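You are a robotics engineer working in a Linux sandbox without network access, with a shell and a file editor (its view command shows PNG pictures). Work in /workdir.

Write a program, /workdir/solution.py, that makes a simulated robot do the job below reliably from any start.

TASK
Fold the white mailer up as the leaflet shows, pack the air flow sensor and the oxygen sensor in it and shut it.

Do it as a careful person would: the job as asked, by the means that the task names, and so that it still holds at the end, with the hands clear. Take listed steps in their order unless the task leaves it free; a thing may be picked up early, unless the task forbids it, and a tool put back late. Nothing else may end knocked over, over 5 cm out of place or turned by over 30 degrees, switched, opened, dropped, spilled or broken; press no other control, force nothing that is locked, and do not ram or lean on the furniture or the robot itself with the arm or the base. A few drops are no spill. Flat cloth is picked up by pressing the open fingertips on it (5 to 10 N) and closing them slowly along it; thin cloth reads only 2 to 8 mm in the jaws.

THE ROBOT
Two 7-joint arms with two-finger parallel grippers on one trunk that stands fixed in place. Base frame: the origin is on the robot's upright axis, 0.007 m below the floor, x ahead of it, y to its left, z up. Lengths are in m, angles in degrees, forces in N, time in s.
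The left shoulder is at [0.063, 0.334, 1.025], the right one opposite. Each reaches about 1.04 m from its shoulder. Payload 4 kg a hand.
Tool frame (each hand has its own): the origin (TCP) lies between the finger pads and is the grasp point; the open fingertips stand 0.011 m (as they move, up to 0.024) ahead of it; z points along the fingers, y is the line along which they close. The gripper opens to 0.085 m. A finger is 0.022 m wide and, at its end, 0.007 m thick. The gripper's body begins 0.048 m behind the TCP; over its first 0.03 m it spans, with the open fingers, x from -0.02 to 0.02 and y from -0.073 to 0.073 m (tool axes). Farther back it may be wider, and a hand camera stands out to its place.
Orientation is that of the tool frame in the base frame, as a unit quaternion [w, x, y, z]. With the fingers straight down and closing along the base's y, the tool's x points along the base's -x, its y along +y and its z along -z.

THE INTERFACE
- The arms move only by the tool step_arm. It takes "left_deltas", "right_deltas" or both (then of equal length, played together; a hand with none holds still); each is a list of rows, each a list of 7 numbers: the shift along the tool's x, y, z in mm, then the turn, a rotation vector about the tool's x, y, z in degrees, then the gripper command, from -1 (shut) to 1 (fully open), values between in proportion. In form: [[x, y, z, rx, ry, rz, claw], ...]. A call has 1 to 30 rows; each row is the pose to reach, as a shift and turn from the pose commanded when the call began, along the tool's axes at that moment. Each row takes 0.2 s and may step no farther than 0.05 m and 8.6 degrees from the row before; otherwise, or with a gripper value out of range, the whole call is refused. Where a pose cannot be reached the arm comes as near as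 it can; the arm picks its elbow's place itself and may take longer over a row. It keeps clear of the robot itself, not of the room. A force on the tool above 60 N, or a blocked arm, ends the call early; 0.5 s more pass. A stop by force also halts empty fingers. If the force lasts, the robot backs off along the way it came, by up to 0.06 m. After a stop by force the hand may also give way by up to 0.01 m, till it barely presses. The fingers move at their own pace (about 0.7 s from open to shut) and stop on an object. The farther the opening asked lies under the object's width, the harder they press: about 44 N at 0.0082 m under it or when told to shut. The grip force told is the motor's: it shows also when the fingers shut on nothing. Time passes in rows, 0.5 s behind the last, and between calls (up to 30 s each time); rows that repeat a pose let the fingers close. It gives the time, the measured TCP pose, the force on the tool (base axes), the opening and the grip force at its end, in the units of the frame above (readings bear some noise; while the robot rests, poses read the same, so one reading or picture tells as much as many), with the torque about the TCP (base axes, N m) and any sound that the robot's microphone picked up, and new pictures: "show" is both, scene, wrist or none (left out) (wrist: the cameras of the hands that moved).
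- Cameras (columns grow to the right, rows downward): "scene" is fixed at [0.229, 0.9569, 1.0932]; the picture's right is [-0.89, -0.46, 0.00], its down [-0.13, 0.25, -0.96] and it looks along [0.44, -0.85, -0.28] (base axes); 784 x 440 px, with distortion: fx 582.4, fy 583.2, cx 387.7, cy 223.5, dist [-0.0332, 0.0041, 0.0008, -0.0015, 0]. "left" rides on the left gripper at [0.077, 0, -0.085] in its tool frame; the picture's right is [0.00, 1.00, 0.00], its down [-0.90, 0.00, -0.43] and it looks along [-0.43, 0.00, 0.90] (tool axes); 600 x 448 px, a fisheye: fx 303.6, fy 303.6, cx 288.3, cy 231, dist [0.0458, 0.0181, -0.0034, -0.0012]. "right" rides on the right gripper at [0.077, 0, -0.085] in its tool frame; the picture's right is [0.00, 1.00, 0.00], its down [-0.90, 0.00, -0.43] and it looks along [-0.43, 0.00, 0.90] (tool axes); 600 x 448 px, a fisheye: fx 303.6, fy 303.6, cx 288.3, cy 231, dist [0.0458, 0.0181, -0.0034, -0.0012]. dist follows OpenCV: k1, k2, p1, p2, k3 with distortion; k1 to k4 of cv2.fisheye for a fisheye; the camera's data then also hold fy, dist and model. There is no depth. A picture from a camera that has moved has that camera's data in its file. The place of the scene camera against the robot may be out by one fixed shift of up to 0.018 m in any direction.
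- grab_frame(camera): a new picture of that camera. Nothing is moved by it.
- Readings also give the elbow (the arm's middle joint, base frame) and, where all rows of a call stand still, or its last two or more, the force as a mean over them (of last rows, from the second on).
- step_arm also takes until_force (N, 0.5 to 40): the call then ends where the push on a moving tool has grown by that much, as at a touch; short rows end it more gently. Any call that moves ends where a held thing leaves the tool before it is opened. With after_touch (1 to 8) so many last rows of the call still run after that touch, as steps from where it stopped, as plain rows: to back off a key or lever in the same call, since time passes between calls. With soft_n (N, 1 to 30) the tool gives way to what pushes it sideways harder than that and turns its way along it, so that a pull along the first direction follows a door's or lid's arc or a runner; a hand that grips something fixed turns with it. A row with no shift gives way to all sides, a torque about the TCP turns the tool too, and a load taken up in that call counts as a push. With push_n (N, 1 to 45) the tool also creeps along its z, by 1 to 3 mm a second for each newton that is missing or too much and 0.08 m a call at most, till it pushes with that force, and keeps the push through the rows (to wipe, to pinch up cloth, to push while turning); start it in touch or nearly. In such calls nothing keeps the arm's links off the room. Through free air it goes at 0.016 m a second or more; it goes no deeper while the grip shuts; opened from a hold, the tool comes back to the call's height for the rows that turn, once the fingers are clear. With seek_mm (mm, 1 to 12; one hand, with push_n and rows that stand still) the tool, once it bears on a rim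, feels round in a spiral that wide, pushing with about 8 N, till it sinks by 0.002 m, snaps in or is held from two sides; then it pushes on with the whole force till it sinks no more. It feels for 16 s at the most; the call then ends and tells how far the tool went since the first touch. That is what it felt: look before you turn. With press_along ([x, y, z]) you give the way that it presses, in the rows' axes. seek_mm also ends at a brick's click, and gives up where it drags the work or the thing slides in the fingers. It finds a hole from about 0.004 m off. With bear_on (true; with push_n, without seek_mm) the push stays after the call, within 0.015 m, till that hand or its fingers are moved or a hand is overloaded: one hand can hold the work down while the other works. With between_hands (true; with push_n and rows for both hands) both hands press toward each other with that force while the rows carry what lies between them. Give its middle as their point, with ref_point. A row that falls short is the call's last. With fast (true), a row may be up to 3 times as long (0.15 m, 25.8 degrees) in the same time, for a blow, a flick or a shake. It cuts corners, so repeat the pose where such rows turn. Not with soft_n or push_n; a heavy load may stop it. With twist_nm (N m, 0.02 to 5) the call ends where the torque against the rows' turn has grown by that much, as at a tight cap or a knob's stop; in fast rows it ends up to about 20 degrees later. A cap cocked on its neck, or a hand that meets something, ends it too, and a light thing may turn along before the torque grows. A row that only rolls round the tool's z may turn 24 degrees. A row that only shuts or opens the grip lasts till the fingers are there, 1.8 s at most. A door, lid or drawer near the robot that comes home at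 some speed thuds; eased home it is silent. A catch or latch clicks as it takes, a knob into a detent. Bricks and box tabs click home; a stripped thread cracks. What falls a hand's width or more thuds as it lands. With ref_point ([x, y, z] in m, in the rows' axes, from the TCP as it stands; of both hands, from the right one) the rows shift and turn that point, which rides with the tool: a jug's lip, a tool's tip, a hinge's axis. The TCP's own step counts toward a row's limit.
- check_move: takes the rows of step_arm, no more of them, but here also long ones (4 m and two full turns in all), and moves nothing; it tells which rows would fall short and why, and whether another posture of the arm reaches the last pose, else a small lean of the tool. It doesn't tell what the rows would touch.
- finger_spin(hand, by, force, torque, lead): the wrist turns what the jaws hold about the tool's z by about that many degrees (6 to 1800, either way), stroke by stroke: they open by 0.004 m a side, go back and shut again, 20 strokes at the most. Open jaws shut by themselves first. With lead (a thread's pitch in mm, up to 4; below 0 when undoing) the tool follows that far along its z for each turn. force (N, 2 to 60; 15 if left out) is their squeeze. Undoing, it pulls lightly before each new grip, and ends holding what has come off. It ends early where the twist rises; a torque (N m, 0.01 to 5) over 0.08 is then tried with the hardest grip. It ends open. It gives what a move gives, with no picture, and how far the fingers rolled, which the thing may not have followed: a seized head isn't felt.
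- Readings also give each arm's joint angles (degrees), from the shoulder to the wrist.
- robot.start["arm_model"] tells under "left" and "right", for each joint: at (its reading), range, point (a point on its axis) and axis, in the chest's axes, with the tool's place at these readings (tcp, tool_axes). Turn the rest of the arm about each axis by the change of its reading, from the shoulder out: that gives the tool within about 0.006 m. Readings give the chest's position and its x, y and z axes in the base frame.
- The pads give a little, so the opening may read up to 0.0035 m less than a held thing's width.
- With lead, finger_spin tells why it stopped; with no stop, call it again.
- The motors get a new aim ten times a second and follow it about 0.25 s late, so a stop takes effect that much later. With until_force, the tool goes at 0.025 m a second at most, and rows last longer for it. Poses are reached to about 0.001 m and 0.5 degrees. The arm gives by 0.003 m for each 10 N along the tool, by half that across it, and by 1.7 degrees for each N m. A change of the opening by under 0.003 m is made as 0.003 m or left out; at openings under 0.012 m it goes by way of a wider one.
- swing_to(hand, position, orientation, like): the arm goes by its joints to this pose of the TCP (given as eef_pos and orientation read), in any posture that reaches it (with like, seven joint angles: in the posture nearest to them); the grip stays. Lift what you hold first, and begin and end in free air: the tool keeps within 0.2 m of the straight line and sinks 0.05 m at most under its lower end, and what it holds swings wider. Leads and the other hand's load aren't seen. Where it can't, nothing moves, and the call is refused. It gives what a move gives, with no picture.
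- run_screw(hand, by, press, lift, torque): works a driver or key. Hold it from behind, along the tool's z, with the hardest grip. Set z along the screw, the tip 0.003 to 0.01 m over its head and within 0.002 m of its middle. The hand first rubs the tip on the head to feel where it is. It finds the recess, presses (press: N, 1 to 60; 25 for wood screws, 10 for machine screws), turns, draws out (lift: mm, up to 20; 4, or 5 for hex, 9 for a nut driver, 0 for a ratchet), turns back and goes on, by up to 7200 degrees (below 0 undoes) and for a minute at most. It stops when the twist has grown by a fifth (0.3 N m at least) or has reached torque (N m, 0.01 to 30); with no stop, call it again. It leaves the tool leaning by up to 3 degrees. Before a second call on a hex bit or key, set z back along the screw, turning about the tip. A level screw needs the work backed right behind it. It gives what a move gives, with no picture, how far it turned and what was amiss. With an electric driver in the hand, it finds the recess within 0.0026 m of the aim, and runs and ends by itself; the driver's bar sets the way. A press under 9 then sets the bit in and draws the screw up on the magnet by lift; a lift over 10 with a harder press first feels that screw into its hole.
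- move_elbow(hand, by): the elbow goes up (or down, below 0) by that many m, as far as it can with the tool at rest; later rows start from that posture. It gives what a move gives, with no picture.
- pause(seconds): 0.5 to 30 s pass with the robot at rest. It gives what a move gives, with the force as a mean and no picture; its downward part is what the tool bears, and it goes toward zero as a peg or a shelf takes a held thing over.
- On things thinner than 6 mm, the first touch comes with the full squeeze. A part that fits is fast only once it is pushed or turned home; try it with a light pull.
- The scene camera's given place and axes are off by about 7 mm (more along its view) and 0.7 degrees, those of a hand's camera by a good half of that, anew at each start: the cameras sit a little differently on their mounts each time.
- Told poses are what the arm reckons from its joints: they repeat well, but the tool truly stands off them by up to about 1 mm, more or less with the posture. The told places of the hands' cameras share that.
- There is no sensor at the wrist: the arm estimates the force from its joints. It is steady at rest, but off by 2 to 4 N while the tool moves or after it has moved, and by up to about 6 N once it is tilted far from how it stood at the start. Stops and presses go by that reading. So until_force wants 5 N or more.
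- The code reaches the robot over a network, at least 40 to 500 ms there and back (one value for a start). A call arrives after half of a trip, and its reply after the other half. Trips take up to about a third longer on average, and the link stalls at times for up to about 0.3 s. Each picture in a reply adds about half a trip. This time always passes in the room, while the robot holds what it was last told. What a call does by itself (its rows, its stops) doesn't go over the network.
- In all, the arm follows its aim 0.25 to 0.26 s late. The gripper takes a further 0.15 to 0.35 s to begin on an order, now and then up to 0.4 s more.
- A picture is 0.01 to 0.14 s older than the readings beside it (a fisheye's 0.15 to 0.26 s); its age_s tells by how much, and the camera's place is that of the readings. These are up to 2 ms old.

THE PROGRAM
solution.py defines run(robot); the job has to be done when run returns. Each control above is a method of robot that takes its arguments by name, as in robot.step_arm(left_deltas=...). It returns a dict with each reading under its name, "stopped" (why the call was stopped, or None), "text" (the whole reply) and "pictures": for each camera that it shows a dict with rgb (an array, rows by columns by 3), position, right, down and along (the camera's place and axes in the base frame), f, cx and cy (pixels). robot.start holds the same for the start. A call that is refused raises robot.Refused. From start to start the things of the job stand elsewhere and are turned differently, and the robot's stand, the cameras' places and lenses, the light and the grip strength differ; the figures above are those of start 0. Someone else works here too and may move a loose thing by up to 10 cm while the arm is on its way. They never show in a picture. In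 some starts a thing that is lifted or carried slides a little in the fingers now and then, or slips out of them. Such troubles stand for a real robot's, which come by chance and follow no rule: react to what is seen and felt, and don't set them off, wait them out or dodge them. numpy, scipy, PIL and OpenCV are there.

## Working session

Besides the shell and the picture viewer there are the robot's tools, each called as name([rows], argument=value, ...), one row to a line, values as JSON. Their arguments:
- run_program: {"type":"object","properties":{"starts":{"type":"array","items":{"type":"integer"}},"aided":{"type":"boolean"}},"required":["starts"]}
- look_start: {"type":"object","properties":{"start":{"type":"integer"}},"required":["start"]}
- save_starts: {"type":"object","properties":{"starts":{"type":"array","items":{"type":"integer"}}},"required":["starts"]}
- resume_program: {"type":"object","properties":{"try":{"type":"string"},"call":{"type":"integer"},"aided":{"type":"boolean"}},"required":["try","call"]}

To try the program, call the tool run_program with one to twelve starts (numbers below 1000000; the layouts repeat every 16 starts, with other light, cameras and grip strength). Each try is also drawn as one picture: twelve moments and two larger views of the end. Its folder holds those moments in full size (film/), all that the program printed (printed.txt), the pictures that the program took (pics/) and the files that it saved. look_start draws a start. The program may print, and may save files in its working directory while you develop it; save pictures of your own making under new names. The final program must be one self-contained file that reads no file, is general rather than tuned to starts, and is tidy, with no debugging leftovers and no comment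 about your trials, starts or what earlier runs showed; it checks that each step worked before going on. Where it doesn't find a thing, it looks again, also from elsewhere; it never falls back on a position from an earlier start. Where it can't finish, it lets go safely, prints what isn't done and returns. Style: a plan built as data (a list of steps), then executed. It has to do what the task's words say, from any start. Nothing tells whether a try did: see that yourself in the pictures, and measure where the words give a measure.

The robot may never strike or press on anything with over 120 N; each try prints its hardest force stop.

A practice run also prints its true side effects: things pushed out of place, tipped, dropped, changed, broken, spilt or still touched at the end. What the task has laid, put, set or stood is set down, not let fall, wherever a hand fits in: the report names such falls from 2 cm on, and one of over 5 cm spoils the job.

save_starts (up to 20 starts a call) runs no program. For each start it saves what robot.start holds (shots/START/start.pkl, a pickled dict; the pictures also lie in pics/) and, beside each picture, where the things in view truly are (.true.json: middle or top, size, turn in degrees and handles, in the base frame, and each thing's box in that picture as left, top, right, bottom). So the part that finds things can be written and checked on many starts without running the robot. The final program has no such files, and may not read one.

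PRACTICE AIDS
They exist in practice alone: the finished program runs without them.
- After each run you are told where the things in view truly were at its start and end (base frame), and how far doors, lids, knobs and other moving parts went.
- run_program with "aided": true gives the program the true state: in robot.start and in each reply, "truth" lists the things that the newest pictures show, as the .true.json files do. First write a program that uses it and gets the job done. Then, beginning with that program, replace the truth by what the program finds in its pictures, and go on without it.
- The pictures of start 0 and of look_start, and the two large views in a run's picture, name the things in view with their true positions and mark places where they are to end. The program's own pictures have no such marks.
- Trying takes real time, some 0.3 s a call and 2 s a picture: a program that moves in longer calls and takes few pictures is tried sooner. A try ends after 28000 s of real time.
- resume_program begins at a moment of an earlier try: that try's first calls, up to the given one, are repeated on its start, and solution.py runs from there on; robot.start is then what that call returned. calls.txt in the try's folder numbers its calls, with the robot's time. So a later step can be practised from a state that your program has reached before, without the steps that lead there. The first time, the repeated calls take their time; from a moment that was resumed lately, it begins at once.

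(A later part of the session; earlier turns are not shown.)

```bash
cd /workdir && cat dev/p1_motion.py dev/p2_mailer.py
```

```text
from functools import partial
from typing import NamedTuple

import cv2
import numpy as np
from scipy import ndimage, optimize
from scipy.spatial.transform import Rotation

HANDS = ("left", "right")
X, Y, Z = np.eye(3)


# ---------------------------------------------------------------- geometry (mm, degrees)

def sin(a):
    return np.sin(np.radians(a))


def cos(a):
    return np.cos(np.radians(a))


def wrap(a):
    return (a + 180.0) % 360.0 - 180.0


def heading(v):
    return float(np.degrees(np.arctan2(v[1], v[0])))


def unit(v):
    v = np.asarray(v, float)
    return v / np.linalg.norm(v, axis=-1, keepdims=True)


def frame(rot=None, at=(0, 0, 0)):
    pose = np.eye(4)
    if rot is not None:
        pose[:3, :3] = rot
    pose[:3, 3] = at
    return pose


def shift(x=0.0, y=0.0, z=0.0):
    return frame(at=(x, y, z))


def turn(axis, angle, through=(0, 0, 0)):
    rot = Rotation.from_rotvec(np.asarray(axis, float) * angle, degrees=True).as_matrix()
    return frame(rot, np.asarray(through, float) - rot @ through)


def apply(pose, points):
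    return np.asarray(points, float) @ pose[:3, :3].T + pose[:3, 3]


def inv(pose):
    return frame(pose[:3, :3].T, -pose[:3, :3].T @ pose[:3, 3])


def rotvec(pose):
    return Rotation.from_matrix(pose[:3, :3]).as_rotvec(degrees=True)


def apart(a, b):
    """The distance and the angle between two poses."""
    step = inv(a) @ b
    return float(np.linalg.norm(step[:3, 3])), float(np.linalg.norm(rotvec(step)))


def blend(a, b, share):
    step = inv(a) @ b
    return a @ shift(*step[:3, 3] * share) @ turn(rotvec(step), share)


def tip_reach(opening):
    """How far the fingertips stand ahead of the TCP."""
    return -32.4 + np.sqrt(57.5 ** 2 - (opening / 2 - 5.7) ** 2)


def upright(camera_side):
    """Fingers straight down, with the hand's camera toward that heading."""
    return turn(Z, camera_side) @ turn(X, 180)


def leaning(camera_side, *leans):
    """An upright hand whose wrist is then leant, for each (heading, angle), toward that heading."""
    pose = upright(camera_side)
    for toward, angle in leans:
        pose = turn((-sin(toward), cos(toward), 0), angle) @ pose
    return pose


def tips_at(point, attitude, opening=0.0, spot=(0, 0, 0)):
    """The TCP pose that brings a spot of the fingers (tool axes, from between the tips) to a point."""
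    return shift(*point) @ attitude @ shift(-spot[0], -spot[1], -spot[2] - tip_reach(opening))


def mirrored(pose):
    """The left hand's pose that matches a right hand's pose across the plane x = 0."""
    return np.diag([-1.0, 1, 1, 1]) @ pose @ np.diag([1.0, -1, 1, 1])


def sweep(a, b, extra_roll=0.0):
    """Poses on the straight line from a to b that tilt the shortest way and roll as they go."""
    step = inv(a) @ b
    axis = np.cross(Z, step[:3, 2])
    tilt = axis / max(np.linalg.norm(axis), 1e-9) * np.degrees(np.arccos(np.clip(step[2, 2], -1, 1)))
    roll = heading((turn(tilt, -1) @ step)[:, 0]) + extra_roll
    count = int(max(np.linalg.norm(step[:3, 3]) / 45, np.hypot(roll, np.linalg.norm(tilt)) / 8.2)) + 1
    return [a @ shift(*step[:3, 3] * s) @ turn(tilt, s) @ turn(Z, roll * s) for s in np.arange(1, count + 1) / count]


# ---------------------------------------------------------------- the arms

class Chain:
    """One arm's kinematics, to tell beforehand whether it can follow a path."""

    def __init__(self, model, chest):
        self.zero = np.array(model["at"], float)
        self.limits = np.array(model["range"], float)
        self.points = apply(chest, np.array(model["point"]) * 1000)
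        self.axes = unit(model["axis"]) @ chest[:3, :3].T
        self.tool = chest @ frame(Rotation.from_matrix(np.array(model["tool_axes"]).T).as_matrix(),
                                  np.array(model["tcp"]) * 1000)

    def forward(self, joints):
        pose, points, axes = np.eye(4), [], []
        turns = Rotation.from_rotvec(self.axes * (joints - self.zero)[:, None], degrees=True).as_matrix()
        for point, axis, rot in zip(self.points, self.axes, turns):
            points.append(apply(pose, point))
            axes.append(pose[:3, :3] @ axis)
            pose = pose @ frame(rot, point - rot @ point)
        return pose @ self.tool, np.array(points), np.array(axes)

    def solve(self, goal, joints):
        """Joint angles near the given ones that reach the goal, or None."""
        middle, half = self.limits.mean(1), np.ptp(self.limits, axis=1) / 2
        for _ in range(15):
            pose, points, axes = self.forward(joints)
            error = np.r_[(goal[:3, 3] - pose[:3, 3]) / 300, np.radians(pose[:3, :3] @ rotvec(inv(pose) @ goal))]
            if np.linalg.norm(error) < 3e-3:
                return joints
            jacobian = np.vstack([np.cross(axes, pose[:3, 3] - points).T / 300, axes.T])
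            eased = jacobian / (1 + 30 * ((joints - middle) / half) ** 40)
            step = eased.T @ np.linalg.solve(jacobian @ eased.T + 1e-4 * np.eye(6), error)
            joints = np.clip(joints + np.degrees(step) * min(1, 0.3 / np.abs(step).max()), *self.limits.T)
        return None

    def margin(self, path, joints):
        """The least room that any joint has left along the path; below 0 where it can't be followed."""
        least = np.inf
        for pose in path:
            joints = self.solve(pose, joints)
            if joints is None:
                return -1.0
            least = min(least, np.abs(joints[:, None] - self.limits).min())
        return least


class Trouble(Exception):
    """A step did not come out as it should."""


class Arms:
    """Moves the hands through absolute poses and keeps the newest readings."""

    def __init__(self, robot):
        self.robot = robot
        self.reading = robot.start
        self.aim = {hand: self.pose(hand) for hand in HANDS}
        self.jaws = {hand: min(self.opening(hand), 85.0) for hand in HANDS}
        chest = frame(Rotation.from_matrix(np.array(robot.start["chest axes"]).T).as_matrix(),
                      np.array(robot.start["chest position"]) * 1000)
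        self.chain = {hand: Chain(robot.start["arm_model"][hand], chest) for hand in HANDS}

    def pose(self, hand):
        w, x, y, z = self.reading[hand + "_orientation"]
        return frame(Rotation.from_quat([x, y, z, w]).as_matrix(),
                     np.array(self.reading[hand + "_eef_pos"]) * 1000)

    def opening(self, hand):
        return self.reading[hand + "_opening"] * 1000

    def force(self, hand):
        return np.array(self.reading[hand + "_contact_force"])

    def joints(self, hand):
        return np.array(self.reading[hand + "_joint angles"])

    def shoulder(self, hand):
        return self.chain[hand].points[1]

    def balls(self, hand):
        """Balls (x, y, z, radius) that cover a hand and its forearm."""
        half = self.opening(hand) / 2
        tip = tip_reach(2 * half)
        rods = [((0, 0, -100), (0, 0, -330), 46), ((84, 0, -100), (50, 0, -150), 26), ((20, -30, -76), (20, 30, -76), 17)]
        for s in (-1, 1):
            rods += [((0, s * (half + 17), tip - 47), (0, s * 50, -80), 21), ((50, s * 25, -155), (50, 0, -155), 28)]
            for x in (-1, 1):
                rods += [((6 * x, s * (half + 4), tip - 4), (6 * x, s * (half + 6), tip - 36), 9),
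                         ((12 * x, s * (half + 7), tip - 45), (12 * x, s * 13, -78), 13)]
        balls = np.vstack([np.linspace((*a, r), (*b, r), 6) for a, b, r in rods])
        balls[:, :3] = apply(self.pose(hand), balls[:, :3])
        return np.vstack([balls, np.linspace(balls[5], (*np.multiply(self.reading[hand + "_elbow"], 1000), 55), 8)])

    def rows(self, paths, speed, spin):
        """Cuts paths of equally many (pose, opening) stations into rows."""
        rows = {hand: [] for hand in paths}
        last = {hand: (self.aim[hand], self.jaws[hand]) for hand in paths}
        for stations in zip(*paths.values()):
            goal = {hand: s if isinstance(s, tuple) else (s, last[hand][1]) for hand, s in zip(paths, stations)}
            gaps = np.array([apart(last[hand][0], goal[hand][0]) for hand in paths])
            count = max(1, int(np.ceil((gaps / (speed * 0.2, spin * 0.2)).max() - 1e-6)))
            for hand in paths:
                (a, jaw_a), (b, jaw_b) = last[hand], goal[hand]
                rows[hand] += [(blend(a, b, s), jaw_a + (jaw_b - jaw_a) * s) for s in np.arange(1, count + 1) / count]
            last = goal
        return rows

    def play(self, paths, speed=240.0, spin=42.0, **options):
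        """Runs the hands along their paths together. Returns why it was stopped, or None."""
        rows = self.rows(paths, speed, spin)
        for first in range(0, len(next(iter(rows.values()))), 30):
            deltas = {}
            for hand in rows:
                steps = [(inv(self.aim[hand]) @ pose, jaw) for pose, jaw in rows[hand][first:first + 30]]
                deltas[hand + "_deltas"] = [[*map(float, step[:3, 3]), *map(float, rotvec(step)),
                                             float(np.clip(jaw / 42.5 - 1, -1, 1))] for step, jaw in steps]
            self.reading = self.robot.step_arm(**deltas, **options)
            stopped = self.reading["stopped"]
            for hand in rows:
                self.aim[hand], self.jaws[hand] = rows[hand][first:first + 30][-1]
                distance, angle = apart(self.aim[hand], self.pose(hand))
                if not stopped and (distance > 12 or angle > 4):
                    stopped = f"the {hand} hand fell short"
            if stopped:
                for hand in rows:
                    self.aim[hand] = self.pose(hand)
                return stopped
        return None

    def move(self, hand, *path, **options):
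        return self.play({hand: path}, **options)

    def rest(self, seconds):
        self.reading = self.robot.pause(seconds=seconds)

    def route(self, hand, stations, then=()):
        """Rows through free air that roll the way round that suits the wrist, also for the poses that follow."""
        rows = [(self.aim[hand], self.jaws[hand])]
        poses = [s[0] if isinstance(s, tuple) else s for s in (*stations, *then)]
        for k, station in enumerate(stations):
            start, jaw = rows[-1]
            ways = [sweep(start, poses[k], extra) for extra in (0, 360, -360)]
            way = ways[0]
            if apart(start, poses[k])[1] > 20:
                before = [pose for pose, _ in rows]
                after = [pose for a, b in zip(poses[k:], poses[k + 1:]) for pose in sweep(a, b)]
                way = max(ways, key=lambda w: min(self.chain[hand].margin(before + w[::2] + after, self.joints(hand)), 12)
                          - len(w) / 20)
            rows += zip(way, np.linspace(jaw, station[1] if isinstance(station, tuple) else jaw, len(way) + 1)[1:])
        return rows[1:]

    def travel(self, paths, then=(), **options):
        """Takes one hand or both through free air."""
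        routes = {hand: self.route(hand, stations, then) for hand, stations in paths.items()}
        count = max(map(len, routes.values()))
        stopped = self.play({hand: rows + rows[-1:] * (count - len(rows)) for hand, rows in routes.items()}, **options)
        if stopped:
            raise Trouble(f"a hand was held up on its way ({stopped})")

    def swing(self, hand, pose, like=None):
        x, y, z, w = Rotation.from_matrix(pose[:3, :3]).as_quat()
        options = {} if like is None else {"like": [float(a) for a in like]}
        self.reading = self.robot.swing_to(hand=hand, position=[float(v) / 1000 for v in pose[:3, 3]],
                                           orientation=[float(v) for v in (w, x, y, z)], **options)
        self.aim[hand] = self.pose(hand)

    def give(self, hand, force):
        """How far the hand yields to a force on it."""
        pose, points, axes = self.chain[hand].forward(self.joints(hand))
        levers = np.cross(axes[:4], pose[:3, 3] - points[:4])
        return levers.T @ levers @ force / 1.23e6 + 0.33 * np.asarray(force)

    def bear(self, hand, force):
        """Presses straight down and keeps pressing while the other hand works."""
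        way = -unit(self.give(hand, Z))
        self.move(hand, self.aim[hand], self.aim[hand], push_n=float(-force * way[2]), bear_on=True,
                  press_along=[float(v) for v in way @ self.aim[hand][:3, :3]])
        self.aim[hand] = self.pose(hand)


# ---------------------------------------------------------------- the mailer
# Its frame: origin in the middle of the floor panel, x to the right, y toward the lid, z up.

CARD = 1.5            # half the card's thickness
HALF_DEPTH = 51.5     # from the middle to the creases of the front and back wall
HALF_WIDTH = 83.3     # from the middle to the creases of the side walls
HEIGHT = 58.2
RIM = 6.6             # the strip between a side's outer and inner wall
EAR_CREASE = 80.0
WING_CREASE = 72.3
LID_LENGTH = 99.6
SIDE = {"left": -1, "right": 1}


def cut_pattern():
    """Each panel's parent, a point on its crease, the crease's axis and the panel's flat outline."""
    def both(half):
        return half + [(-x, y) for x, y in reversed(half)]

    lid = HALF_DEPTH + HEIGHT
    flap = lid + LID_LENGTH
    rim = HALF_WIDTH + HEIGHT
    inner = rim + RIM
    ear = [(80, 55), (124, 55), (127.4, 58.4), (127.4, 91.6), (102.5, 106), (80, 108.2)]
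    panels = {
        "floor": (None, None, None, both([(HALF_WIDTH, -HALF_DEPTH), (HALF_WIDTH, HALF_DEPTH)])),
        "front": ("floor", (0, -HALF_DEPTH, 0), -X,
                  both([(80, -HALF_DEPTH), (80, -lid), (10.5, -lid), (8.5, -103.5), (3.5, -99.5)])),
        "back": ("floor", (0, HALF_DEPTH, 0), X, both([(80, HALF_DEPTH), (80, lid)])),
        "lid": ("back", (0, lid, 0), X, both([(WING_CREASE, lid), (WING_CREASE, flap)])),
        "flap": ("lid", (0, flap, 0), X, both([(67.5, flap), (67.5, 239), (64.8, 249), (58, 257), (47, 260.7)])),
    }
    for side, s in SIDE.items():
        for name, parent, crease, outline in (
                ("front ear", "front", EAR_CREASE, [(x, -y) for x, y in ear]),
                ("back ear", "back", EAR_CREASE, ear),
                ("outer", "floor", HALF_WIDTH, [(HALF_WIDTH, -53), (rim, -53), (rim, 53), (HALF_WIDTH, 53)]),
                ("rim", side + " outer", rim, [(rim, -49), (inner, -49), (inner, 49), (rim, 49)]),
                ("inner", side + " rim", inner, [(inner, -49), (204.2, -46), (204.2, -9.5), (206.6, -9), (206.6, 9),
                                                 (204.2, 9.5), (204.2, 46), (inner, 49)]),
                ("wing", "lid", WING_CREASE, [(WING_CREASE, 112), (83, 114.5), (94, 120.5), (108, 134.6),
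                                              (121, 154.2), (121, 185.2), (WING_CREASE, 202.7)])):
            panels[f"{side} {name}"] = (parent, (s * crease, 0, 0), -s * Y, [(s * x, y) for x, y in outline])
    return panels


PANELS = cut_pattern()


def panel_pose(name, angles):
    """What carries a panel's flat outline to its place, with the creases folded by these angles."""
    parent, through, axis, _ = PANELS[name]
    if parent is None:
        return np.eye(4)
    return panel_pose(parent, angles) @ turn(axis, angles.get(name, 0.0), through)


def chart_pattern():
    chart = np.full((800, 880), 255, np.uint8)
    for k, (*_, outline) in enumerate(PANELS.values()):
        cv2.fillPoly(chart, [np.int32(np.round(np.add(outline, (220, 125)) * 2))], k)
    return chart


CHART = chart_pattern()


def panel_at(points):
    """The number of the panel at these points of the flat blank; 255 beside it."""
    cells = np.clip((points[..., :2] + (220, 125)) * 2 + 0.5, 0, (879, 799)).astype(int)
    return CHART[cells[..., 1], cells[..., 0]]


def trace_edges(spacing=5.0):
    """Points along the panels' outlines, on both faces: panel, place, outward normal, and whether it is a cut."""
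    found = []
    for k, (*_, outline) in enumerate(PANELS.values()):
        corners = np.c_[outline, np.zeros(len(outline))]
        for a, b in zip(corners, np.roll(corners, -1, 0)):
            normal = np.cross(unit(b - a), Z)
            normal *= -1 if panel_at((a + b) / 2 + 1.5 * normal) == k else 1
            count = int(np.linalg.norm(b - a) / spacing)
            found += [(k, a + (b - a) * (i + 0.5) / count + face * Z, normal)
                      for i in range(count) for face in (CARD, -CARD)]
    panel, place, normal = map(np.array, zip(*found))
    return panel, place, normal, panel_at(place + normal) == 255


EDGE_PANEL, EDGE_PLACE, EDGE_NORMAL, EDGE_IS_CUT = trace_edges()


class Mailer:
    """The mailer's pose in the room and the angles of its creases."""

    def __init__(self, pose, angles=None):
        self.pose = pose
        self.angles = {name: 0.0 for name in PANELS} | (angles or {})
        poses = {}
        for name, (parent, through, axis, _) in PANELS.items():
            poses[name] = poses[parent] @ turn(axis, self.angles[name], through) if parent else pose
        self.panels = np.array(list(poses.values()))

    @property
    def is_flat(self):
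        return not any(self.angles.values())

    def bent(self, angles):
        return Mailer(self.pose, self.angles | angles)

    def edges(self, which=slice(None)):
        """Places, outward normals and face normals of edge points."""
        poses = self.panels[EDGE_PANEL[which]]
        turned = poses[:, :3, :3] @ np.stack([EDGE_PLACE[which], EDGE_NORMAL[which]], -1)
        return turned[..., 0] + poses[:, :3, 3], turned[..., 1], poses[:, :3, 2] * np.sign(EDGE_PLACE[which, 2:])

    def first_hit(self, eye, points):
        """The share of the way from the eye to each point at which that ray first meets card."""
        nearest = np.full(len(points), np.inf)
        for k, pose in enumerate(self.panels):
            start, rays = apply(inv(pose), eye), (points - eye) @ pose[:3, :3]
            share = (np.sign(start[2]) * CARD - start[2]) / (rays[:, 2] + 1e-9)
            hit = (share > 0) & (panel_at(start + rays * share[:, None]) == k)
            nearest[hit] = np.minimum(nearest, share)[hit]
        return nearest
```

```bash
cd /workdir && cat dev/p3_sight.py dev/p4_bench.py
```

```text
# ---------------------------------------------------------------- seeing the mailer

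class View:
    """A picture from a hand's camera. The mount corrects the place that is told for that camera."""

    def __init__(self, hand, picture, mount, balls):
        self.hand = hand
        self.lens = picture
        axes = np.c_[picture["right"], picture["down"], picture["along"]]
        self.pose = frame(Rotation.from_matrix(axes).as_matrix(), np.multiply(picture["position"], 1000)) @ mount
        self.colour = cv2.GaussianBlur(np.float32(picture["rgb"]), (0, 0), 0.7)
        self.white = self.colour[..., 2].copy()    # card is far bluer than wood and than its own cut edges
        self.balls = balls[np.linalg.norm(balls[:, :3] - self.eye, axis=1) > balls[:, 3] + 15]

    @property
    def eye(self):
        return self.pose[:3, 3]

    def pixels(self, points):
        local = apply(inv(self.pose), points)
        aside = np.hypot(local[..., 0], local[..., 1]) + 1e-9
        angle = np.minimum(np.arctan2(aside, local[..., 2]), 1.6)
        scale = angle * np.polyval([*self.lens["dist"][::-1], 1], angle ** 2) / aside
        return local[..., :2] * scale[..., None] * (self.lens["f"], self.lens["fy"]) + (self.lens["cx"], self.lens["cy"])

    def read(self, image, points):
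        pixels = self.pixels(points)
        return ndimage.map_coordinates(image, [pixels[..., 1], pixels[..., 0]], order=1, mode="nearest")

    def shows(self, points):
        """Whether these points lie in the picture and clear of the robot."""
        pixels, size = self.pixels(points), np.array(self.white.shape[::-1])
        rays, centres = unit(points - self.eye), self.balls[:, :3] - self.eye
        grazing = np.sqrt((centres ** 2).sum(1) - self.balls[:, 3] ** 2)
        return (((pixels > 4) & (pixels < size - 5)).all(-1) & (rays @ self.pose[:3, 2] > cos(56))
                & (rays @ centres.T < grazing).all(-1))

    def marks(self, mailer, bench, panels=range(len(PANELS))):
        """The edge points that should show as steps from light to dark: numbers, places, and a pixel along and across."""
        place, normal, face = mailer.edges()
        ray = place - self.eye
        distance = np.linalg.norm(ray, axis=1)
        pixel = distance[:, None] / self.lens["f"]
        cut_shows = EDGE_IS_CUT & ((ray * normal).sum(1) < 0)
        along = np.cross(normal, face)
        across = unit(np.cross(along, ray))
        slant = (across * np.where(cut_shows[:, None], -face, normal)).sum(1)
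        across *= np.sign(slant)[:, None] * pixel
        which = np.flatnonzero((cut_shows | ((ray * face).sum(1) < 0)) & np.isin(EDGE_PANEL, panels))
        which = which[self.shows(place[which])]
        light, here, dark = mailer.first_hit(self.eye, np.vstack([(place + k * across)[which] for k in (-2.5, 0, 3)])
                                             ).reshape(3, -1)
        against_bench = np.isinf(dark) & bench.lies_behind(self.eye, place[which])
        wide_cut = (cut_shows & (np.abs(slant) * 2 * CARD > 1.3 * pixel[:, 0]))[which]
        which = which[(here > 1 - 2 / distance[which]) & np.isfinite(light) & (wide_cut | against_bench)]
        return which, place[which], (along * pixel)[which], across[which]

    def steps(self, place, across):
        """How clearly, from 0 to 1, the picture turns from light to dark across these places."""
        light, dark = self.read(self.white, place - across), self.read(self.white, place + across)
        return np.clip((light - dark) / (light + dark + 10) * 5 - 0.3, 0, 1)

    def offsets(self, place, along, across, span):
        """How many pixels from each mark its edge is found, looking so many to each side; NaN where there is none."""
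        ks = np.arange(-span - 2, span + 3.0)
        line = place[:, None] + across[:, None] * ks[:, None]
        profile = sum(self.read(self.white, line + k * along[:, None]) for k in (-1.5, 0, 1.5)) / 3
        fall = (profile[:, :-2] - profile[:, 2:]) / (profile.max(1, keepdims=True) + 5)
        before, peak, after = fall[:, :-2], fall[:, 1:-1], fall[:, 2:]
        merit = peak * ((peak >= before) & (peak > after) & (peak > 0.09)) * np.exp(-0.5 * (ks[2:-2] / span) ** 2)
        exact = ks[2:-2] + 0.5 * (after - before) / np.maximum(2 * peak - before - after, 1e-6)
        return np.where(merit.max(1) > 0, exact[np.arange(len(place)), merit.argmax(1)], np.nan)


def search_pose(views, mailer, bench, span, turns):
    """The likeliest poses of the mailer within so many mm (x and y of the room) and degrees."""
    middle = apply(mailer.pose, (0, 50, 0))
    marks = [view.marks(mailer, bench) for view in views]
    if mailer.is_flat:
        outline = np.flatnonzero((panel_at(EDGE_PLACE + 6 * EDGE_NORMAL) == 255) & (EDGE_PLACE[:, 2] > 0))
        place, normal, _ = mailer.edges(outline)
        marks = [(outline, place, None, normal)] * len(views)

    def ranked(centre, reach, step):
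        xs, ys, yaws = (c + np.arange(-(r // s), r // s + 1) * s for c, r, s in zip(centre, reach, (step, step, step / 3)))
        shifts = np.array([(x, y, 0) for x in xs for y in ys])[:, None]
        score = np.zeros((len(yaws), len(shifts)))
        for view, (_, place, _, across) in zip(views, marks):
            some = slice(None, None, len(place) // 70 + 1)
            for k, yaw in enumerate(yaws):
                spin = turn(Z, yaw, middle)
                score[k] += view.steps(apply(spin, place[some]) + shifts, 0.8 * step * unit(across[some]) @ spin[:3, :3].T).sum(1)
        score = score.reshape(len(yaws), len(xs), len(ys))
        peaks = np.argwhere(score == ndimage.maximum_filter(score, 3))
        return sorted(((score[k, i, j], (xs[i], ys[j], yaws[k])) for k, i, j in peaks), reverse=True)

    found = [ranked(guess, (18, 18, 6), 6)[0] for _, guess in ranked((0, 0, 0), (*span, turns), 18)[:8]]
    found = [ranked(guess, (6, 6, 2), 3)[0] for _, guess in found]
    x, y, yaw = max(found)[1]
    return Mailer(shift(x, y) @ turn(Z, yaw, middle) @ mailer.pose, mailer.angles)


def carried_by(name):
    """The numbers of a panel and of all that hang on it."""
    return [list(PANELS).index(name)] + [k for child in PANELS if PANELS[child][0] == name for k in carried_by(child)]


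def search_angle(views, mailer, bench, name):
    """The mailer with one crease at the angle that the pictures bear out best."""
    def score(trial):
        total = -abs(trial.angles[name] - mailer.angles[name]) / 30
        for view in views:
            _, place, _, across = view.marks(trial, bench, carried_by(name))
            total += (view.steps(place, 1.8 * across) - 0.35).sum()
        return total

    return max((mailer.bent({name: angle}) for angle in np.arange(-10, 125, 1.5)), key=score)


def fit_mailer(views, mailer, bench, slack, spans=(7, 4, 2, 2)):
    """Lays the mailer's edges onto those in the pictures.

    slack names what may change, and by about how much: x, y, z, yaw, creases, and the hands' camera mounts.
    Returns the mailer, and for each panel how many of its marks were looked for and how many were found.
    """
    names = [name for name in slack if name not in HANDS]
    cameras = [name for name in slack if name in HANDS]
    scale = np.r_[[slack[name] for name in names], [slack[hand] * s for hand in cameras for s in (1, 1, 1, .1, .1, .1)]]
    told = [view.pose for view in views]

    def state(values):
        change = dict(zip(names, values))
        pose = shift(*(change.get(k, 0) for k in "xyz")) @ mailer.pose @ turn(Z, change.get("yaw", 0))
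        for hand, error in zip(cameras, values[len(names):].reshape(-1, 6)):
            for view, place in zip(views, told):
                if view.hand == hand:
                    view.pose = place @ shift(*error[:3]) @ turn(error[3:], 1)
        return Mailer(pose, {name: angle + change.get(name, 0) for name, angle in mailer.angles.items()})

    def match(trial, span):
        """For each edge that is found, the plane through it and the eye, in the camera's axes."""
        matches, tally = [], np.zeros((2, len(PANELS)))
        for view in views:
            which, place, along, across = view.marks(trial, bench)
            offset = view.offsets(place, along, across, span)
            ok = np.isfinite(offset)
            plane = np.cross(along, place + across * offset[:, None] - view.eye)[ok]
            matches.append((which[ok], unit(plane) @ view.pose[:3, :3]))
            tally += [np.bincount(EDGE_PANEL[w], minlength=len(PANELS)) for w in (which, which[np.abs(offset) < 1.6])]
        return matches, tally

    def misfit(values):
        trial = state(values)
        return np.concatenate([(unit(apply(inv(view.pose), trial.edges(which)[0])) * plane).sum(1) * view.lens["f"]
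                               for view, (which, plane) in zip(views, matches)])

    values = np.zeros(len(scale))
    for span in spans:
        matches, _ = match(state(values), span)
        error = misfit(values)
        slope = np.array([(misfit(values + nudge) - error) / 0.01 for nudge in np.eye(len(scale)) * 0.01]).T
        step = np.zeros(len(scale))
        for width in np.geomspace(span, span / 4, 6):
            weighted = slope.T / (1 + ((error + slope @ step) / width) ** 2)
            step = -np.linalg.solve(weighted @ slope + np.diag(scale ** -2.0), weighted @ error + values / scale ** 2)
        values = values + step
    fitted = state(values)
    return fitted, match(fitted, 2)[1]


# ---------------------------------------------------------------- seeing the bench and the sensors

DARK, PALE, EITHER = (1, 0), (0, 1), (1, 1)
SENSOR_LOOKS = {    # stretches along a sensor: from, to, width, shade
    "oxygen sensor": [(-48, -30, 13, DARK), (-30, -20, 16, EITHER), (-20, -8, 25, PALE), (-8, 24, 20, PALE),
                      (24, 48, 23, PALE)],
    "air flow sensor": [(-46, 4, 23, DARK), (4, 10, 46, DARK), (10, 46, 31, EITHER)],
}
SENSOR_MIDDLE = 11.0    # above what it lies on


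def lattice(xs, ys, z):
    return np.stack([*np.meshgrid(xs, ys, indexing="ij"), np.full((len(xs), len(ys)), z)], -1)


def shades(view, points, mailer, bench):
    """How dark and how pale, beside the bench's wood, a lattice of points looks; and where that can be told."""
    colour = np.stack([view.read(view.colour[..., c], points) for c in range(3)], -1) + 4
    covered = np.isfinite(mailer.first_hit(view.eye, points.reshape(-1, 3))).reshape(points.shape[:2])
    shown = view.shows(points) & ~ndimage.binary_dilation(covered)
    sample = shown & (bench.depth(points) > 10) & (bench.depth(points) < 400)
    if not sample.any():
        return np.zeros((*shown.shape, 2), np.float32), sample
    red, green, blue = np.moveaxis(colour / np.median(colour[sample], axis=0), -1, 0)
    dark = np.clip((0.66 - red) / 0.15, 0, 1)
    pale = np.clip((np.log(blue / red) - 0.12) / 0.12, 0, 1) * (1 - dark)
    return np.float32(np.stack([dark, pale], -1)), shown


def merged_shades(views, points, mailer, bench):
    """The shades from several views, with the steepest view counting most."""
    total, weights = 0, 0
    for view in views:
        shade, shown = shades(view, points, mailer, bench)
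        weight = shown * unit(view.eye - points)[..., 2] ** 12
        total, weights = total + shade * weight[..., None], weights + weight
    return np.float32(total / np.maximum(weights, 1e-12)[..., None]), weights > 0


class Bench:
    """The bench top: its front edge, and how much room there is round each point of it."""

    CELL = 4.0

    def __init__(self, edge):
        self.edge = edge    # a frame on the front edge, with x pointing onto the bench
        self.xs, self.ys = np.arange(150, 1100, self.CELL), np.arange(-800, 800, self.CELL)
        self.clearance = None

    @property
    def height(self):
        return self.edge[2, 3]

    def depth(self, points):
        return (np.asarray(points)[..., :2] - self.edge[:2, 3]) @ self.edge[:2, 0]

    def lies_behind(self, eye, points):
        ground = eye + (points - eye) * ((self.height - eye[2]) / np.minimum(points[:, 2] - eye[2], -1e-6))[:, None]
        return (self.depth(ground) > 3) & (self.room(ground) > 0)

    def room(self, points):
        """The distance from the nearest thing that is not part of the job, or from the bench's far ends."""
        points = np.asarray(points)
        if self.clearance is None:
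            return np.full(points.shape[:-1], np.inf)
        cells = np.clip((points[..., :2] - (self.xs[0], self.ys[0])) / self.CELL + 0.5, 0, np.subtract(self.clearance.shape, 1))
        return self.clearance[cells[..., 0].astype(int), cells[..., 1].astype(int)]

    def find_edge(self, views, mailer):
        """Takes the line with the clearest step from the light floor of the room to the wood."""
        height = mailer.pose[2, 3] - CARD
        xs, ys = np.arange(330, 620, 1.0), np.arange(-400, 401, 8.0)
        points = lattice(xs, ys, height)
        steps = 0
        for view in views:
            light, dark = (view.read(view.white, points + d * X) for d in (-3, 3))
            bare = np.isinf(mailer.first_hit(view.eye, (points - 6 * X).reshape(-1, 3))).reshape(light.shape)
            steps = steps + np.tanh(3 * (light - dark) / (light + dark + 10)) * bare * view.shows(points)
        slants = np.arange(-20, 20.1, 0.2)
        rows = np.arange(len(xs))[:, None] - np.tan(np.radians(slants))[:, None, None] * ys
        score = ndimage.map_coordinates(steps, [rows, rows * 0 + np.arange(len(ys))], order=1).mean(2)
        k, i = np.unravel_index(score.argmax(), score.shape)
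        self.edge = shift(xs[i], 0, height) @ turn(Z, slants[k])
        return score.max() > 0.25

    def chart(self, views, mailer, sensors):
        """Marks as free what looks like wood from anywhere, with what the mailer and the sensors cover."""
        points = lattice(self.xs, self.ys, self.height)
        free = ndimage.binary_dilation(panel_at(apply(inv(mailer.pose), points)) < 255, iterations=4)
        for view in views:
            shade, shown = shades(view, points, mailer, self)
            free |= ndimage.binary_opening(shown & (ndimage.uniform_filter(shade.sum(-1), 3) < 0.5))
        for pose in sensors:
            free |= np.linalg.norm(points - pose[:3, 3], axis=-1) < 70
        taken = ndimage.binary_opening(~free & (self.depth(points) > 15), iterations=3)
        self.clearance = ndimage.distance_transform_edt(~taken) * self.CELL


def sensor_stencil(name, yaw, cell):
    """Weights for the shades round a sensor that lies at this yaw; a perfect match sums to 1."""
    span = np.arange(-(60 // cell), 60 // cell + 1) * cell
    x, y, _ = np.moveaxis(apply(turn(Z, -yaw), lattice(span, span, 0)), -1, 0)

    def cover(start, end, width, margin):
        inset = np.minimum(np.minimum(x - start, end - x), width / 2 - np.abs(y))
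        return np.clip((inset + margin) / cell + 0.5, 0, 1)

    parts = [(cover(*size, 0), np.array(shade)) for *size, shade in SENSOR_LOOKS[name]]
    body = sum(part for part, _ in parts)
    ring = np.clip(np.max([cover(*size, 9) for *size, _ in SENSOR_LOOKS[name]], axis=0) - body, 0, 1)
    return np.float32(sum(part[..., None] * (0.2 + 0.8 * shade) for part, shade in parts) / body.sum()
                      - ring[..., None] / ring.sum())


def match_sensor(name, shade, points, yaws):
    """The pose at which a sensor matches a lattice of shades best, and how well."""
    cell = np.linalg.norm(points[1, 0] - points[0, 0])
    scores = np.array([sum(cv2.filter2D(shade[..., c], -1, stencil[..., c]) for c in range(2))
                       for stencil in (sensor_stencil(name, yaw, cell) for yaw in yaws)])
    k, i, j = np.unravel_index(scores.argmax(), scores.shape)
    return shift(*points[i, j]) @ turn(Z, yaws[k]), scores.max()


def find_sensors(names, views, mailer, bench):
    """The poses of those of these sensors that are seen on the bench."""
    points = lattice(bench.xs, bench.ys, bench.height + SENSOR_MIDDLE)
    shade, _ = merged_shades(views, points, mailer, bench)
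    blobs, count = ndimage.label(ndimage.binary_opening((shade.sum(-1) > 0.5) & (bench.depth(points) > 15)))
    offers = []
    for blob in range(1, count + 1):
        cells = points[blobs == blob]
        if 800 < len(cells) * bench.CELL ** 2 < 9000:
            for name in names:
                pose = shift(*cells.mean(0))
                for span, cell, yaws in ((99, 3, np.arange(0, 360, 9)), (68, 1, np.arange(-8, 9))):
                    patch = lattice(*pose[:2, 3:] + np.arange(-span, span + 1, cell), pose[2, 3])
                    pose, score = match_sensor(name, merged_shades(views, patch, mailer, bench)[0], patch,
                                               heading(pose[:, 0]) + yaws)
                offers.append((score, name, blob, pose))
    find_sensors.offers = offers
    offers = [offer for offer in offers if offer[0] > 0.35]
    choices = [[a] for a in offers] + [[a, b] for a in offers for b in offers if a[1] != b[1] and a[2] != b[2]]
    best = max(choices, key=lambda choice: sum(score for score, *_ in choice), default=[])
    return {name: pose for _, name, _, pose in best}
```

```bash
cd /workdir && cat dev/p5_paths.py dev/p6_push.py dev/p7_eyes.py
```

```text
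# ---------------------------------------------------------------- hand paths
# All in the mailer's frame and for the right hand; the left hand runs their mirror images.

TIP = 5.7    # half the thickness of the shut fingers
PAD = 11.0   # half a finger's width


class Station(NamedTuple):
    """A hand's pose and opening, and the force that the card will put on it there."""

    pose: np.ndarray
    opening: float
    load: np.ndarray = np.zeros(3)

    def moved(self, x=0.0, y=0.0, z=0.0):
        return Station(shift(x, y, z) @ self.pose, self.opening)

    def carried(self, motion):
        return Station(motion @ self.pose, self.opening)

    def opened(self, opening):
        return Station(self.pose, opening)

    def loaded(self, load):
        return Station(self.pose, self.opening, np.asarray(load, float))


def spaced(start, end, step):
    return np.linspace(start, end, int(np.ceil(abs(end - start) / step)) + 1)


def finger(point, lean, spot, camera_side, opening=0.0):
    """A hand that is turned from upright by lean, with a spot of its fingers at a point.

    The spot is given from between the tips, as it lies while the hand is upright.
    """
    return Station(shift(*point) @ lean @ tips_at(-np.asarray(spot, float), upright(camera_side), opening), opening)


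def outside(name, angles, x, y):
    """A point on a panel's outer face, and that face's normal."""
    pose = panel_pose(name, angles)
    return apply(pose, (x, y, -CARD)), -pose[:3, 2]


LOOKOUT = finger((215, 0, 175), turn(Y, 55), (0, 0, 0), 180, 85)


def on_floor(x, y, lean=0.0):
    return finger((x, y, CARD), turn(X, -lean), (0, PAD * np.sign(lean), 0), 90 if lean > 0 else -90, 85)


def on_side():
    return finger((190, 0, CARD), turn(Y, 25), (PAD, 0, 0), 180, 60)


def behind_front(angle):
    """The shut fingers lie against the front wall from outside."""
    depth = np.interp(angle, (0, 50), (20, 12)) if angle < 62 else 0.0
    point, normal = outside("front", {"front": angle}, 50, -(HALF_DEPTH + HEIGHT - (0 if depth else 12)))
    wedging = np.interp(angle, (0, 50), (3, 0))
    return finger(point, turn(X, 28), (0, PAD, depth), 90).loaded(4.5 * normal - wedging * Y)


def front_pinch(angle):
    """The fingers stand astride the front wall."""
    point = apply(panel_pose("front", {"front": angle}), (35, -(HALF_DEPTH + HEIGHT - 27), 0))
    return finger(point, turn(X, 90 - angle), (0, 0, 0), 180)


def behind_lid(angle):
    """The shut fingers reach behind the tuck flap from the side; the angle is that of the back wall."""
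    lean = np.interp(angle, (12, 50), (54, 82))
    point, _ = outside("flap", {"back": angle}, 68, 232)
    return finger(point, turn(Z, np.interp(angle, (12, 70), (-12, 0))) @ turn(Y, lean),
                  (-PAD * np.clip((90 - angle) / 10, -1, 1), -TIP, 24), 180)


def behind_ear(wall, wall_angle, angle):
    """The shut fingers lie against an ear from outside, with the hand leaning out to the side."""
    way = 1 if wall == "back" else -1
    name = f"right {wall} ear"
    point, normal = outside(name, {wall: wall_angle, name: angle}, EAR_CREASE + 35, way * 86)
    swing = way * np.interp(angle, (0, 140), (8, -15))
    edge = -way * TIP * np.clip((90 - angle + way * -swing) / 10, -1, 1)
    return finger(point, turn(Z, swing) @ turn(Y, 55), (-PAD, edge, 0), 180).loaded(2 * normal)


def side_angles(total):
    """How a side's three creases share a bend."""
    over = max(total - 90, min(total * 0.45, 15))
    rim = np.interp(over, (0, 20, 108, 160, 180), (0, 10, 96, 96, 70))
    return {"right outer": total - over, "right rim": rim, "right inner": over - rim}


def behind_side(total):
    """One finger carries a side up and over; the other comes to back the outer wall."""
    lean = np.interp(total, (90, 150, 180, 230, 260), (50, 35, 20, 14, 0))
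    reach = np.interp(total, (110, 200, 230, 255), (188, 196, 197, 202))
    point, _ = outside("right inner", side_angles(total), reach, -10)
    opening = np.interp(total, (60, 110, 160, 180), (0, 52, 52, 60))
    if total > 150:
        opening = min(opening, (HALF_WIDTH + CARD + 1 - point[0]) / cos(lean))
    face = np.interp(total + lean, (170, 190), (TIP + 1, 0))
    return finger(point, turn(Y, lean), (-opening / 2 - face, 0, 0), -90, opening)


def on_rim(height):
    return finger((EAR_CREASE - 1, -10, height), turn(X, 8), (0, -PAD, 0), -90)


def on_ears(opening, height, y=0.0):
    """The fingers lie across the top edges of a side's two ears, one on each."""
    return finger((83, y, height), turn(Y, 80) @ turn(X, 6), (PAD, 0, 13), 180, opening)


def side_pinch():
    """The fingers stand astride the middle of a side."""
    return finger((EAR_CREASE, 0, 27), turn(X, 8), (0, 0, 15), -90)


def flap_pinch(angles):
    """The fingers reach in from the side, astride the tuck flap."""
    astride = finger((42, HALF_DEPTH + HEIGHT + LID_LENGTH + 25, 0), turn(Z, 12) @ turn(Y, 90), (0, 0, 0), -90)
    return astride.carried(panel_pose("flap", angles))


def behind_wing(angles, angle):
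    """One finger carries a wing round to the front; the other comes to back the lid."""
    point, _ = outside("right wing", angles | {"right wing": angle}, WING_CREASE + 38, 166)
    face = np.interp(angle, (80, 100), (TIP + 1, 0))
    back, _ = outside("lid", angles, 0, 166)
    opening = max(back[1] + np.interp(angle, (110, 150), (5, 0)) - point[1] - face, 0)
    edge = np.interp(angle, (90, 180), (0, 2))
    return finger(point, turn(Y, 82), (0, -opening / 2 - face, edge), 180, opening)


def over_lid(lid, flap):
    """One finger lies on the lid and one on the tuck flap, with the crease between them."""
    angles = {"back": 90, "lid": lid, "flap": flap}
    crease = HALF_DEPTH + HEIGHT + LID_LENGTH
    on_top, _ = outside("lid", angles, 20, crease - 27)
    on_flap, _ = outside("flap", angles, 20, crease + 27)
    span = on_top - on_flap
    lean = turn(X, heading(span[1:])) @ turn(Y, np.interp(lid, (0, 50), (76, 60)))
    return finger((on_top + on_flap) / 2, lean, (PAD, 0, 0), 180, float(np.linalg.norm(span)))


def on_lid(lid):
    """One finger presses the lid down; the other stands clear of the front wall."""
    point, _ = outside("lid", {"back": 90, "lid": lid}, 20, HALF_DEPTH + HEIGHT + LID_LENGTH - 27)
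    opening = np.interp(lid, (67, 76), (40, 62))
    return finger(point, turn(X, np.interp(lid, (67, 84), (28, 0))) @ turn(Y, 60), (PAD, opening / 2, 0), 180, opening)


def on_corner():
    """The fingers press on the outer edge of a rim, clear of the lid."""
    return finger((HALF_WIDTH, 0, HEIGHT + CARD), turn(Y, 20), (4.5 - PAD, 0, 0), 0, 40)


class Grip(NamedTuple):
    """How a sensor is taken, in its own frame, and where it is laid in the mailer."""

    spot: float
    width: float
    camera_side: float
    pitch: float
    berth: np.ndarray
    roll: float = 0.0

    def around(self, sensor):
        """The hand's pose in the room for a sensor at this pose."""
        attitude = leaning(self.camera_side, (0, self.pitch), (90, self.roll))
        return sensor @ tips_at((self.spot, 0, 7 + 6 * abs(sin(self.roll)) - SENSOR_MIDDLE), attitude, self.width)


# The sensors lie slantwise, since the hand has no room between the front wall and the lid to grip across the box.
GRIPS = {
    "oxygen sensor": Grip(8, 20, 180, -9, shift(-26, 0, CARD + SENSOR_MIDDLE) @ turn(Z, 51)),
    "air flow sensor": Grip(-16, 22, 0, 19, shift(27, 2, CARD + SENSOR_MIDDLE) @ turn(Z, 229)),
}


# ---------------------------------------------------------------- sliding the flat blank
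# A fingertip on the bench pushes in a notch of the outline. Points of the plane are complex numbers here.

BALANCE = 50j        # the blank's centre of gravity
GYRATION = 125.0     # how far from it the friction acts
NOTCHES = [(137.4 - 63j, 135, 45), (137.4 + 63j, 225, 45), (104 + 116.5j, 187, 50), (82 + 210j, 215, 35)]
NOTCHES += [(-place.conjugate(), 180 - way, spread) for place, way, spread in NOTCHES]
CORNERS = np.array([s * x + 1j * y for s in (-1, 1) for x, y in (
    (35, -110), (115, -102), (204, -46), (204, 46), (127, 92), (121, 185), (60, 257))]) - BALANCE


def flat(points):
    return np.asarray(points)[..., :2] @ (1, 1j)


def raised(places, z=0.0):
    return np.stack([np.real(places), np.imag(places), np.full(np.shape(places), z)], -1)


def list_strokes():
    """For each stroke: its notch, the way into that, and the blank's shift and turn at five moments."""
    strokes = []
    for place, way, spread in NOTCHES:
        arm = place - BALANCE
        for push in np.exp(1j * np.radians(way + spread * np.linspace(-1.1, 1.1, 7))):
            spin = (arm.conjugate() * push).imag / GYRATION ** 2 + 1e-9
            for length in (15, 35, 70, 120, 180):
                turned = np.exp(1j * spin * np.linspace(0, length, 5) / abs(push + 1j * spin * arm))
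                strokes.append((arm, np.exp(1j * np.radians(way)), push * (turned - 1) / (1j * spin), turned))
    return map(np.array, zip(*strokes))


STROKE_ARM, STROKE_ENTRY, STROKE_SHIFT, STROKE_TURN = list_strokes()


def strokes_left(place, facing, goal, leeway=1.0):
    """About how many strokes part a blank from the goal; 0 once it is near enough."""
    front = (place + facing * (50 - 110j - BALANCE) - flat(apply(goal, (50, -110, 0)))) / flat(goal[:, 0])
    errors = np.abs([front.real, front.imag, np.angle(facing / flat(goal[:, 0]), deg=True)])
    over = [np.maximum(e - leeway * allowed, 0) / stride for e, allowed, stride in zip(errors, (40, 13, 8), (70, 70, 25))]
    return np.linalg.norm(over, axis=0) + np.any(over, axis=0)


def plan_stroke(pose, goal, bench, sensors, shoulders):
    """The first stroke of the best series, as the fingertip's track and the blank's new pose; None if it is there."""
    place, facing = np.array([flat(apply(pose, raised(BALANCE)))]), np.array([flat(pose[:, 0])])
    if not strokes_left(place, facing, goal).any():
        return None
    spent, first, best = np.zeros(1), None, (np.inf, None)
    for _ in range(9):
        places = place[:, None, None] + facing[:, None, None] * STROKE_SHIFT
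        facings = facing[:, None, None] * STROKE_TURN
        tips = places + facings * STROKE_ARM[:, None]
        corners = places[..., 1:, None] + facings[..., 1:, None] * CORNERS
        shoulder = np.where(tips.imag.mean(-1, keepdims=True) > 0, *shoulders)
        faults = [90 - bench.depth(raised(places[..., 1:])), 22 - bench.room(raised(corners)).min(-1),
                  60 - bench.room(raised(tips)), 25 - bench.depth(raised(tips)), np.abs(tips - shoulder) - 735]
        for sensor in map(flat, sensors):
            faults += [85 - np.abs(corners - sensor).min(-1), 90 - np.abs(tips - sensor)]
        cost = (spent[:, None] + 1 + sum(np.maximum(fault, 0).max(-1) for fault in faults) / 8).ravel()
        if first is None:
            tracks = np.c_[tips[0, :, 0] - 13 * facing * STROKE_ENTRY, tips[0]]
            ends = np.c_[places[0, :, -1] - facings[0, :, -1] * BALANCE, facings[0, :, -1]]
        first = np.arange(len(cost)) if first is None else np.repeat(first, len(STROKE_ARM))
        place, facing = places[..., -1].ravel(), facings[..., -1].ravel()
        left = strokes_left(place, facing, goal, 0.5)
        best = min(best, ((cost + 2 * left).min(), first[(cost + 2 * left).argmin()]))
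        order = np.argsort(cost + left)[:1500]
        cells = np.round(np.c_[place.real, place.imag, np.angle(facing) * 150][order] / 15)
        keep = order[np.sort(np.unique(cells, axis=0, return_index=True)[1])[:60]]
        place, facing, spent, first = place[keep], facing[keep], cost[keep], first[keep]
        if best[0] <= spent.min() + 1:
            break
    origin, facing = ends[best[1]]
    return tracks[best[1]], shift(*raised(origin, pose[2, 3])) @ turn(Z, np.angle(facing, deg=True))


def parking_place(sensor, pose, goal, bench, others, shoulder):
    """The nearest place where a sensor is in easy reach and clear of the blank's way and of the hands at work."""
    points = np.vstack([sensor, lattice(bench.xs[::3], bench.ys[::3], sensor[2]).reshape(-1, 3)])
    places = flat(points)
    x, y, _ = apply(inv(goal), points).T
    way = np.linspace(*(flat(apply(p, raised(BALANCE))) for p in (pose, goal)), 8)
    blank = flat(apply(pose, raised(np.r_[CORNERS, CORNERS / 2] + BALANCE)))
    faults = [75 - bench.depth(points), 70 - bench.room(points), np.abs(places - shoulder) - 640,
              np.interp(y, (130, 230), (385, 300)) - np.abs(x), 105 - np.abs(places[:, None] - blank).min(1),
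              (300 - np.abs(places[:, None] - way).min(1)) / 4]
    faults += [150 - np.abs(places - flat(other)) for other in others]
    moved = np.abs(places - places[0])
    return points[np.argmin(10 * sum(np.maximum(fault, 0) for fault in faults) + moved + 100 * (moved > 0))]


# ---------------------------------------------------------------- keeping track

class Eyes:
    """Takes pictures with the hands' cameras and keeps what they have shown."""

    def __init__(self, arms):
        self.arms = arms
        self.mounts = {hand: np.eye(4) for hand in HANDS}
        self.bench = None
        self.mailer = None
        self.sensors = {}
        self.unsure = []      # creases that were worked on since the last look
        self.locked = {"floor"}

    def snap(self, hands=HANDS):
        self.arms.rest(0.5)
        balls = np.vstack([self.arms.balls(hand) for hand in HANDS])
        return [View(hand, self.arms.robot.grab_frame(camera=hand)["pictures"][hand], self.mounts[hand], balls)
                for hand in hands]

    def discover(self, views):
        """Finds the flat blank and the bench's edge anywhere within the arms' reach."""
        for height in (740, 770, 710):
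            self.bench = Bench(shift(z=height))
            self.mailer = search_pose(views, Mailer(shift(620, 0, height)), self.bench, (220, 500), 180)
            if self.calibrate(views, 20) and self.bench.find_edge(views, self.mailer):
                return
        raise Trouble("the flat mailer is not seen")

    def calibrate(self, views, doubt):
        """Learns how the cameras sit, and how high the bench is, from several views of the flat blank."""
        told = [view.pose for view in views]
        slack = {"x": doubt, "y": doubt, "z": doubt, "yaw": doubt / 3, "left": 3, "right": 3}
        mailer, (sought, found) = fit_mailer(views, self.mailer, self.bench, slack, (14, 10, 7, 4, 2, 2))
        good = found.sum() > max(0.75 * sought.sum(), 200)
        for view, pose in zip(views, told):
            view.pose = view.pose if good else pose
        self.mounts |= {view.hand: self.mounts[view.hand] @ inv(pose) @ view.pose for view, pose in zip(views, told)}
        if good:
            self.mailer = mailer
            self.bench.edge[2, 3] = mailer.pose[2, 3] - CARD
        return good

    def expect(self, angles):
        """Notes creases that are about to change; the next look searches for them."""
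        self.mailer = self.mailer.bent(angles)
        self.unsure += list(angles)

    def look(self, hands=HANDS):
        """Measures the mailer's pose and creases anew, and searches farther afield if it is not where it was."""
        views = self.snap(hands)
        slack = {"x": 8, "y": 8, "yaw": 4}
        if not self.mailer.is_flat:
            slack |= {name: 3 for name in PANELS if name not in self.locked}
        best = (0.0, None)
        for span, turns in ((0, 0), (40, 18), (150, 60)):
            trial = search_pose(views, self.mailer, self.bench, (span, span), turns) if span else self.mailer
            trial, _ = fit_mailer(views, trial, self.bench, slack, (9, 6, 3))
            for name in self.unsure:
                trial = trial.bent({other: self.mailer.angles[other] for other in np.take(list(PANELS), carried_by(name))})
                trial = search_angle(views, trial, self.bench, name)
            trial, (sought, found) = fit_mailer(views, trial, self.bench, slack, (5, 3, 2, 2))
            best = max(best, (found.sum() / (sought.sum() + 10), trial), key=lambda pair: pair[0])
            self.last = (sought, found, span)
            if best[0] > 0.75:
                break
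        if best[0] < 0.6:
            raise Trouble("the mailer does not look as it should")
        self.mailer, self.unsure = best[1], []
        return views
```

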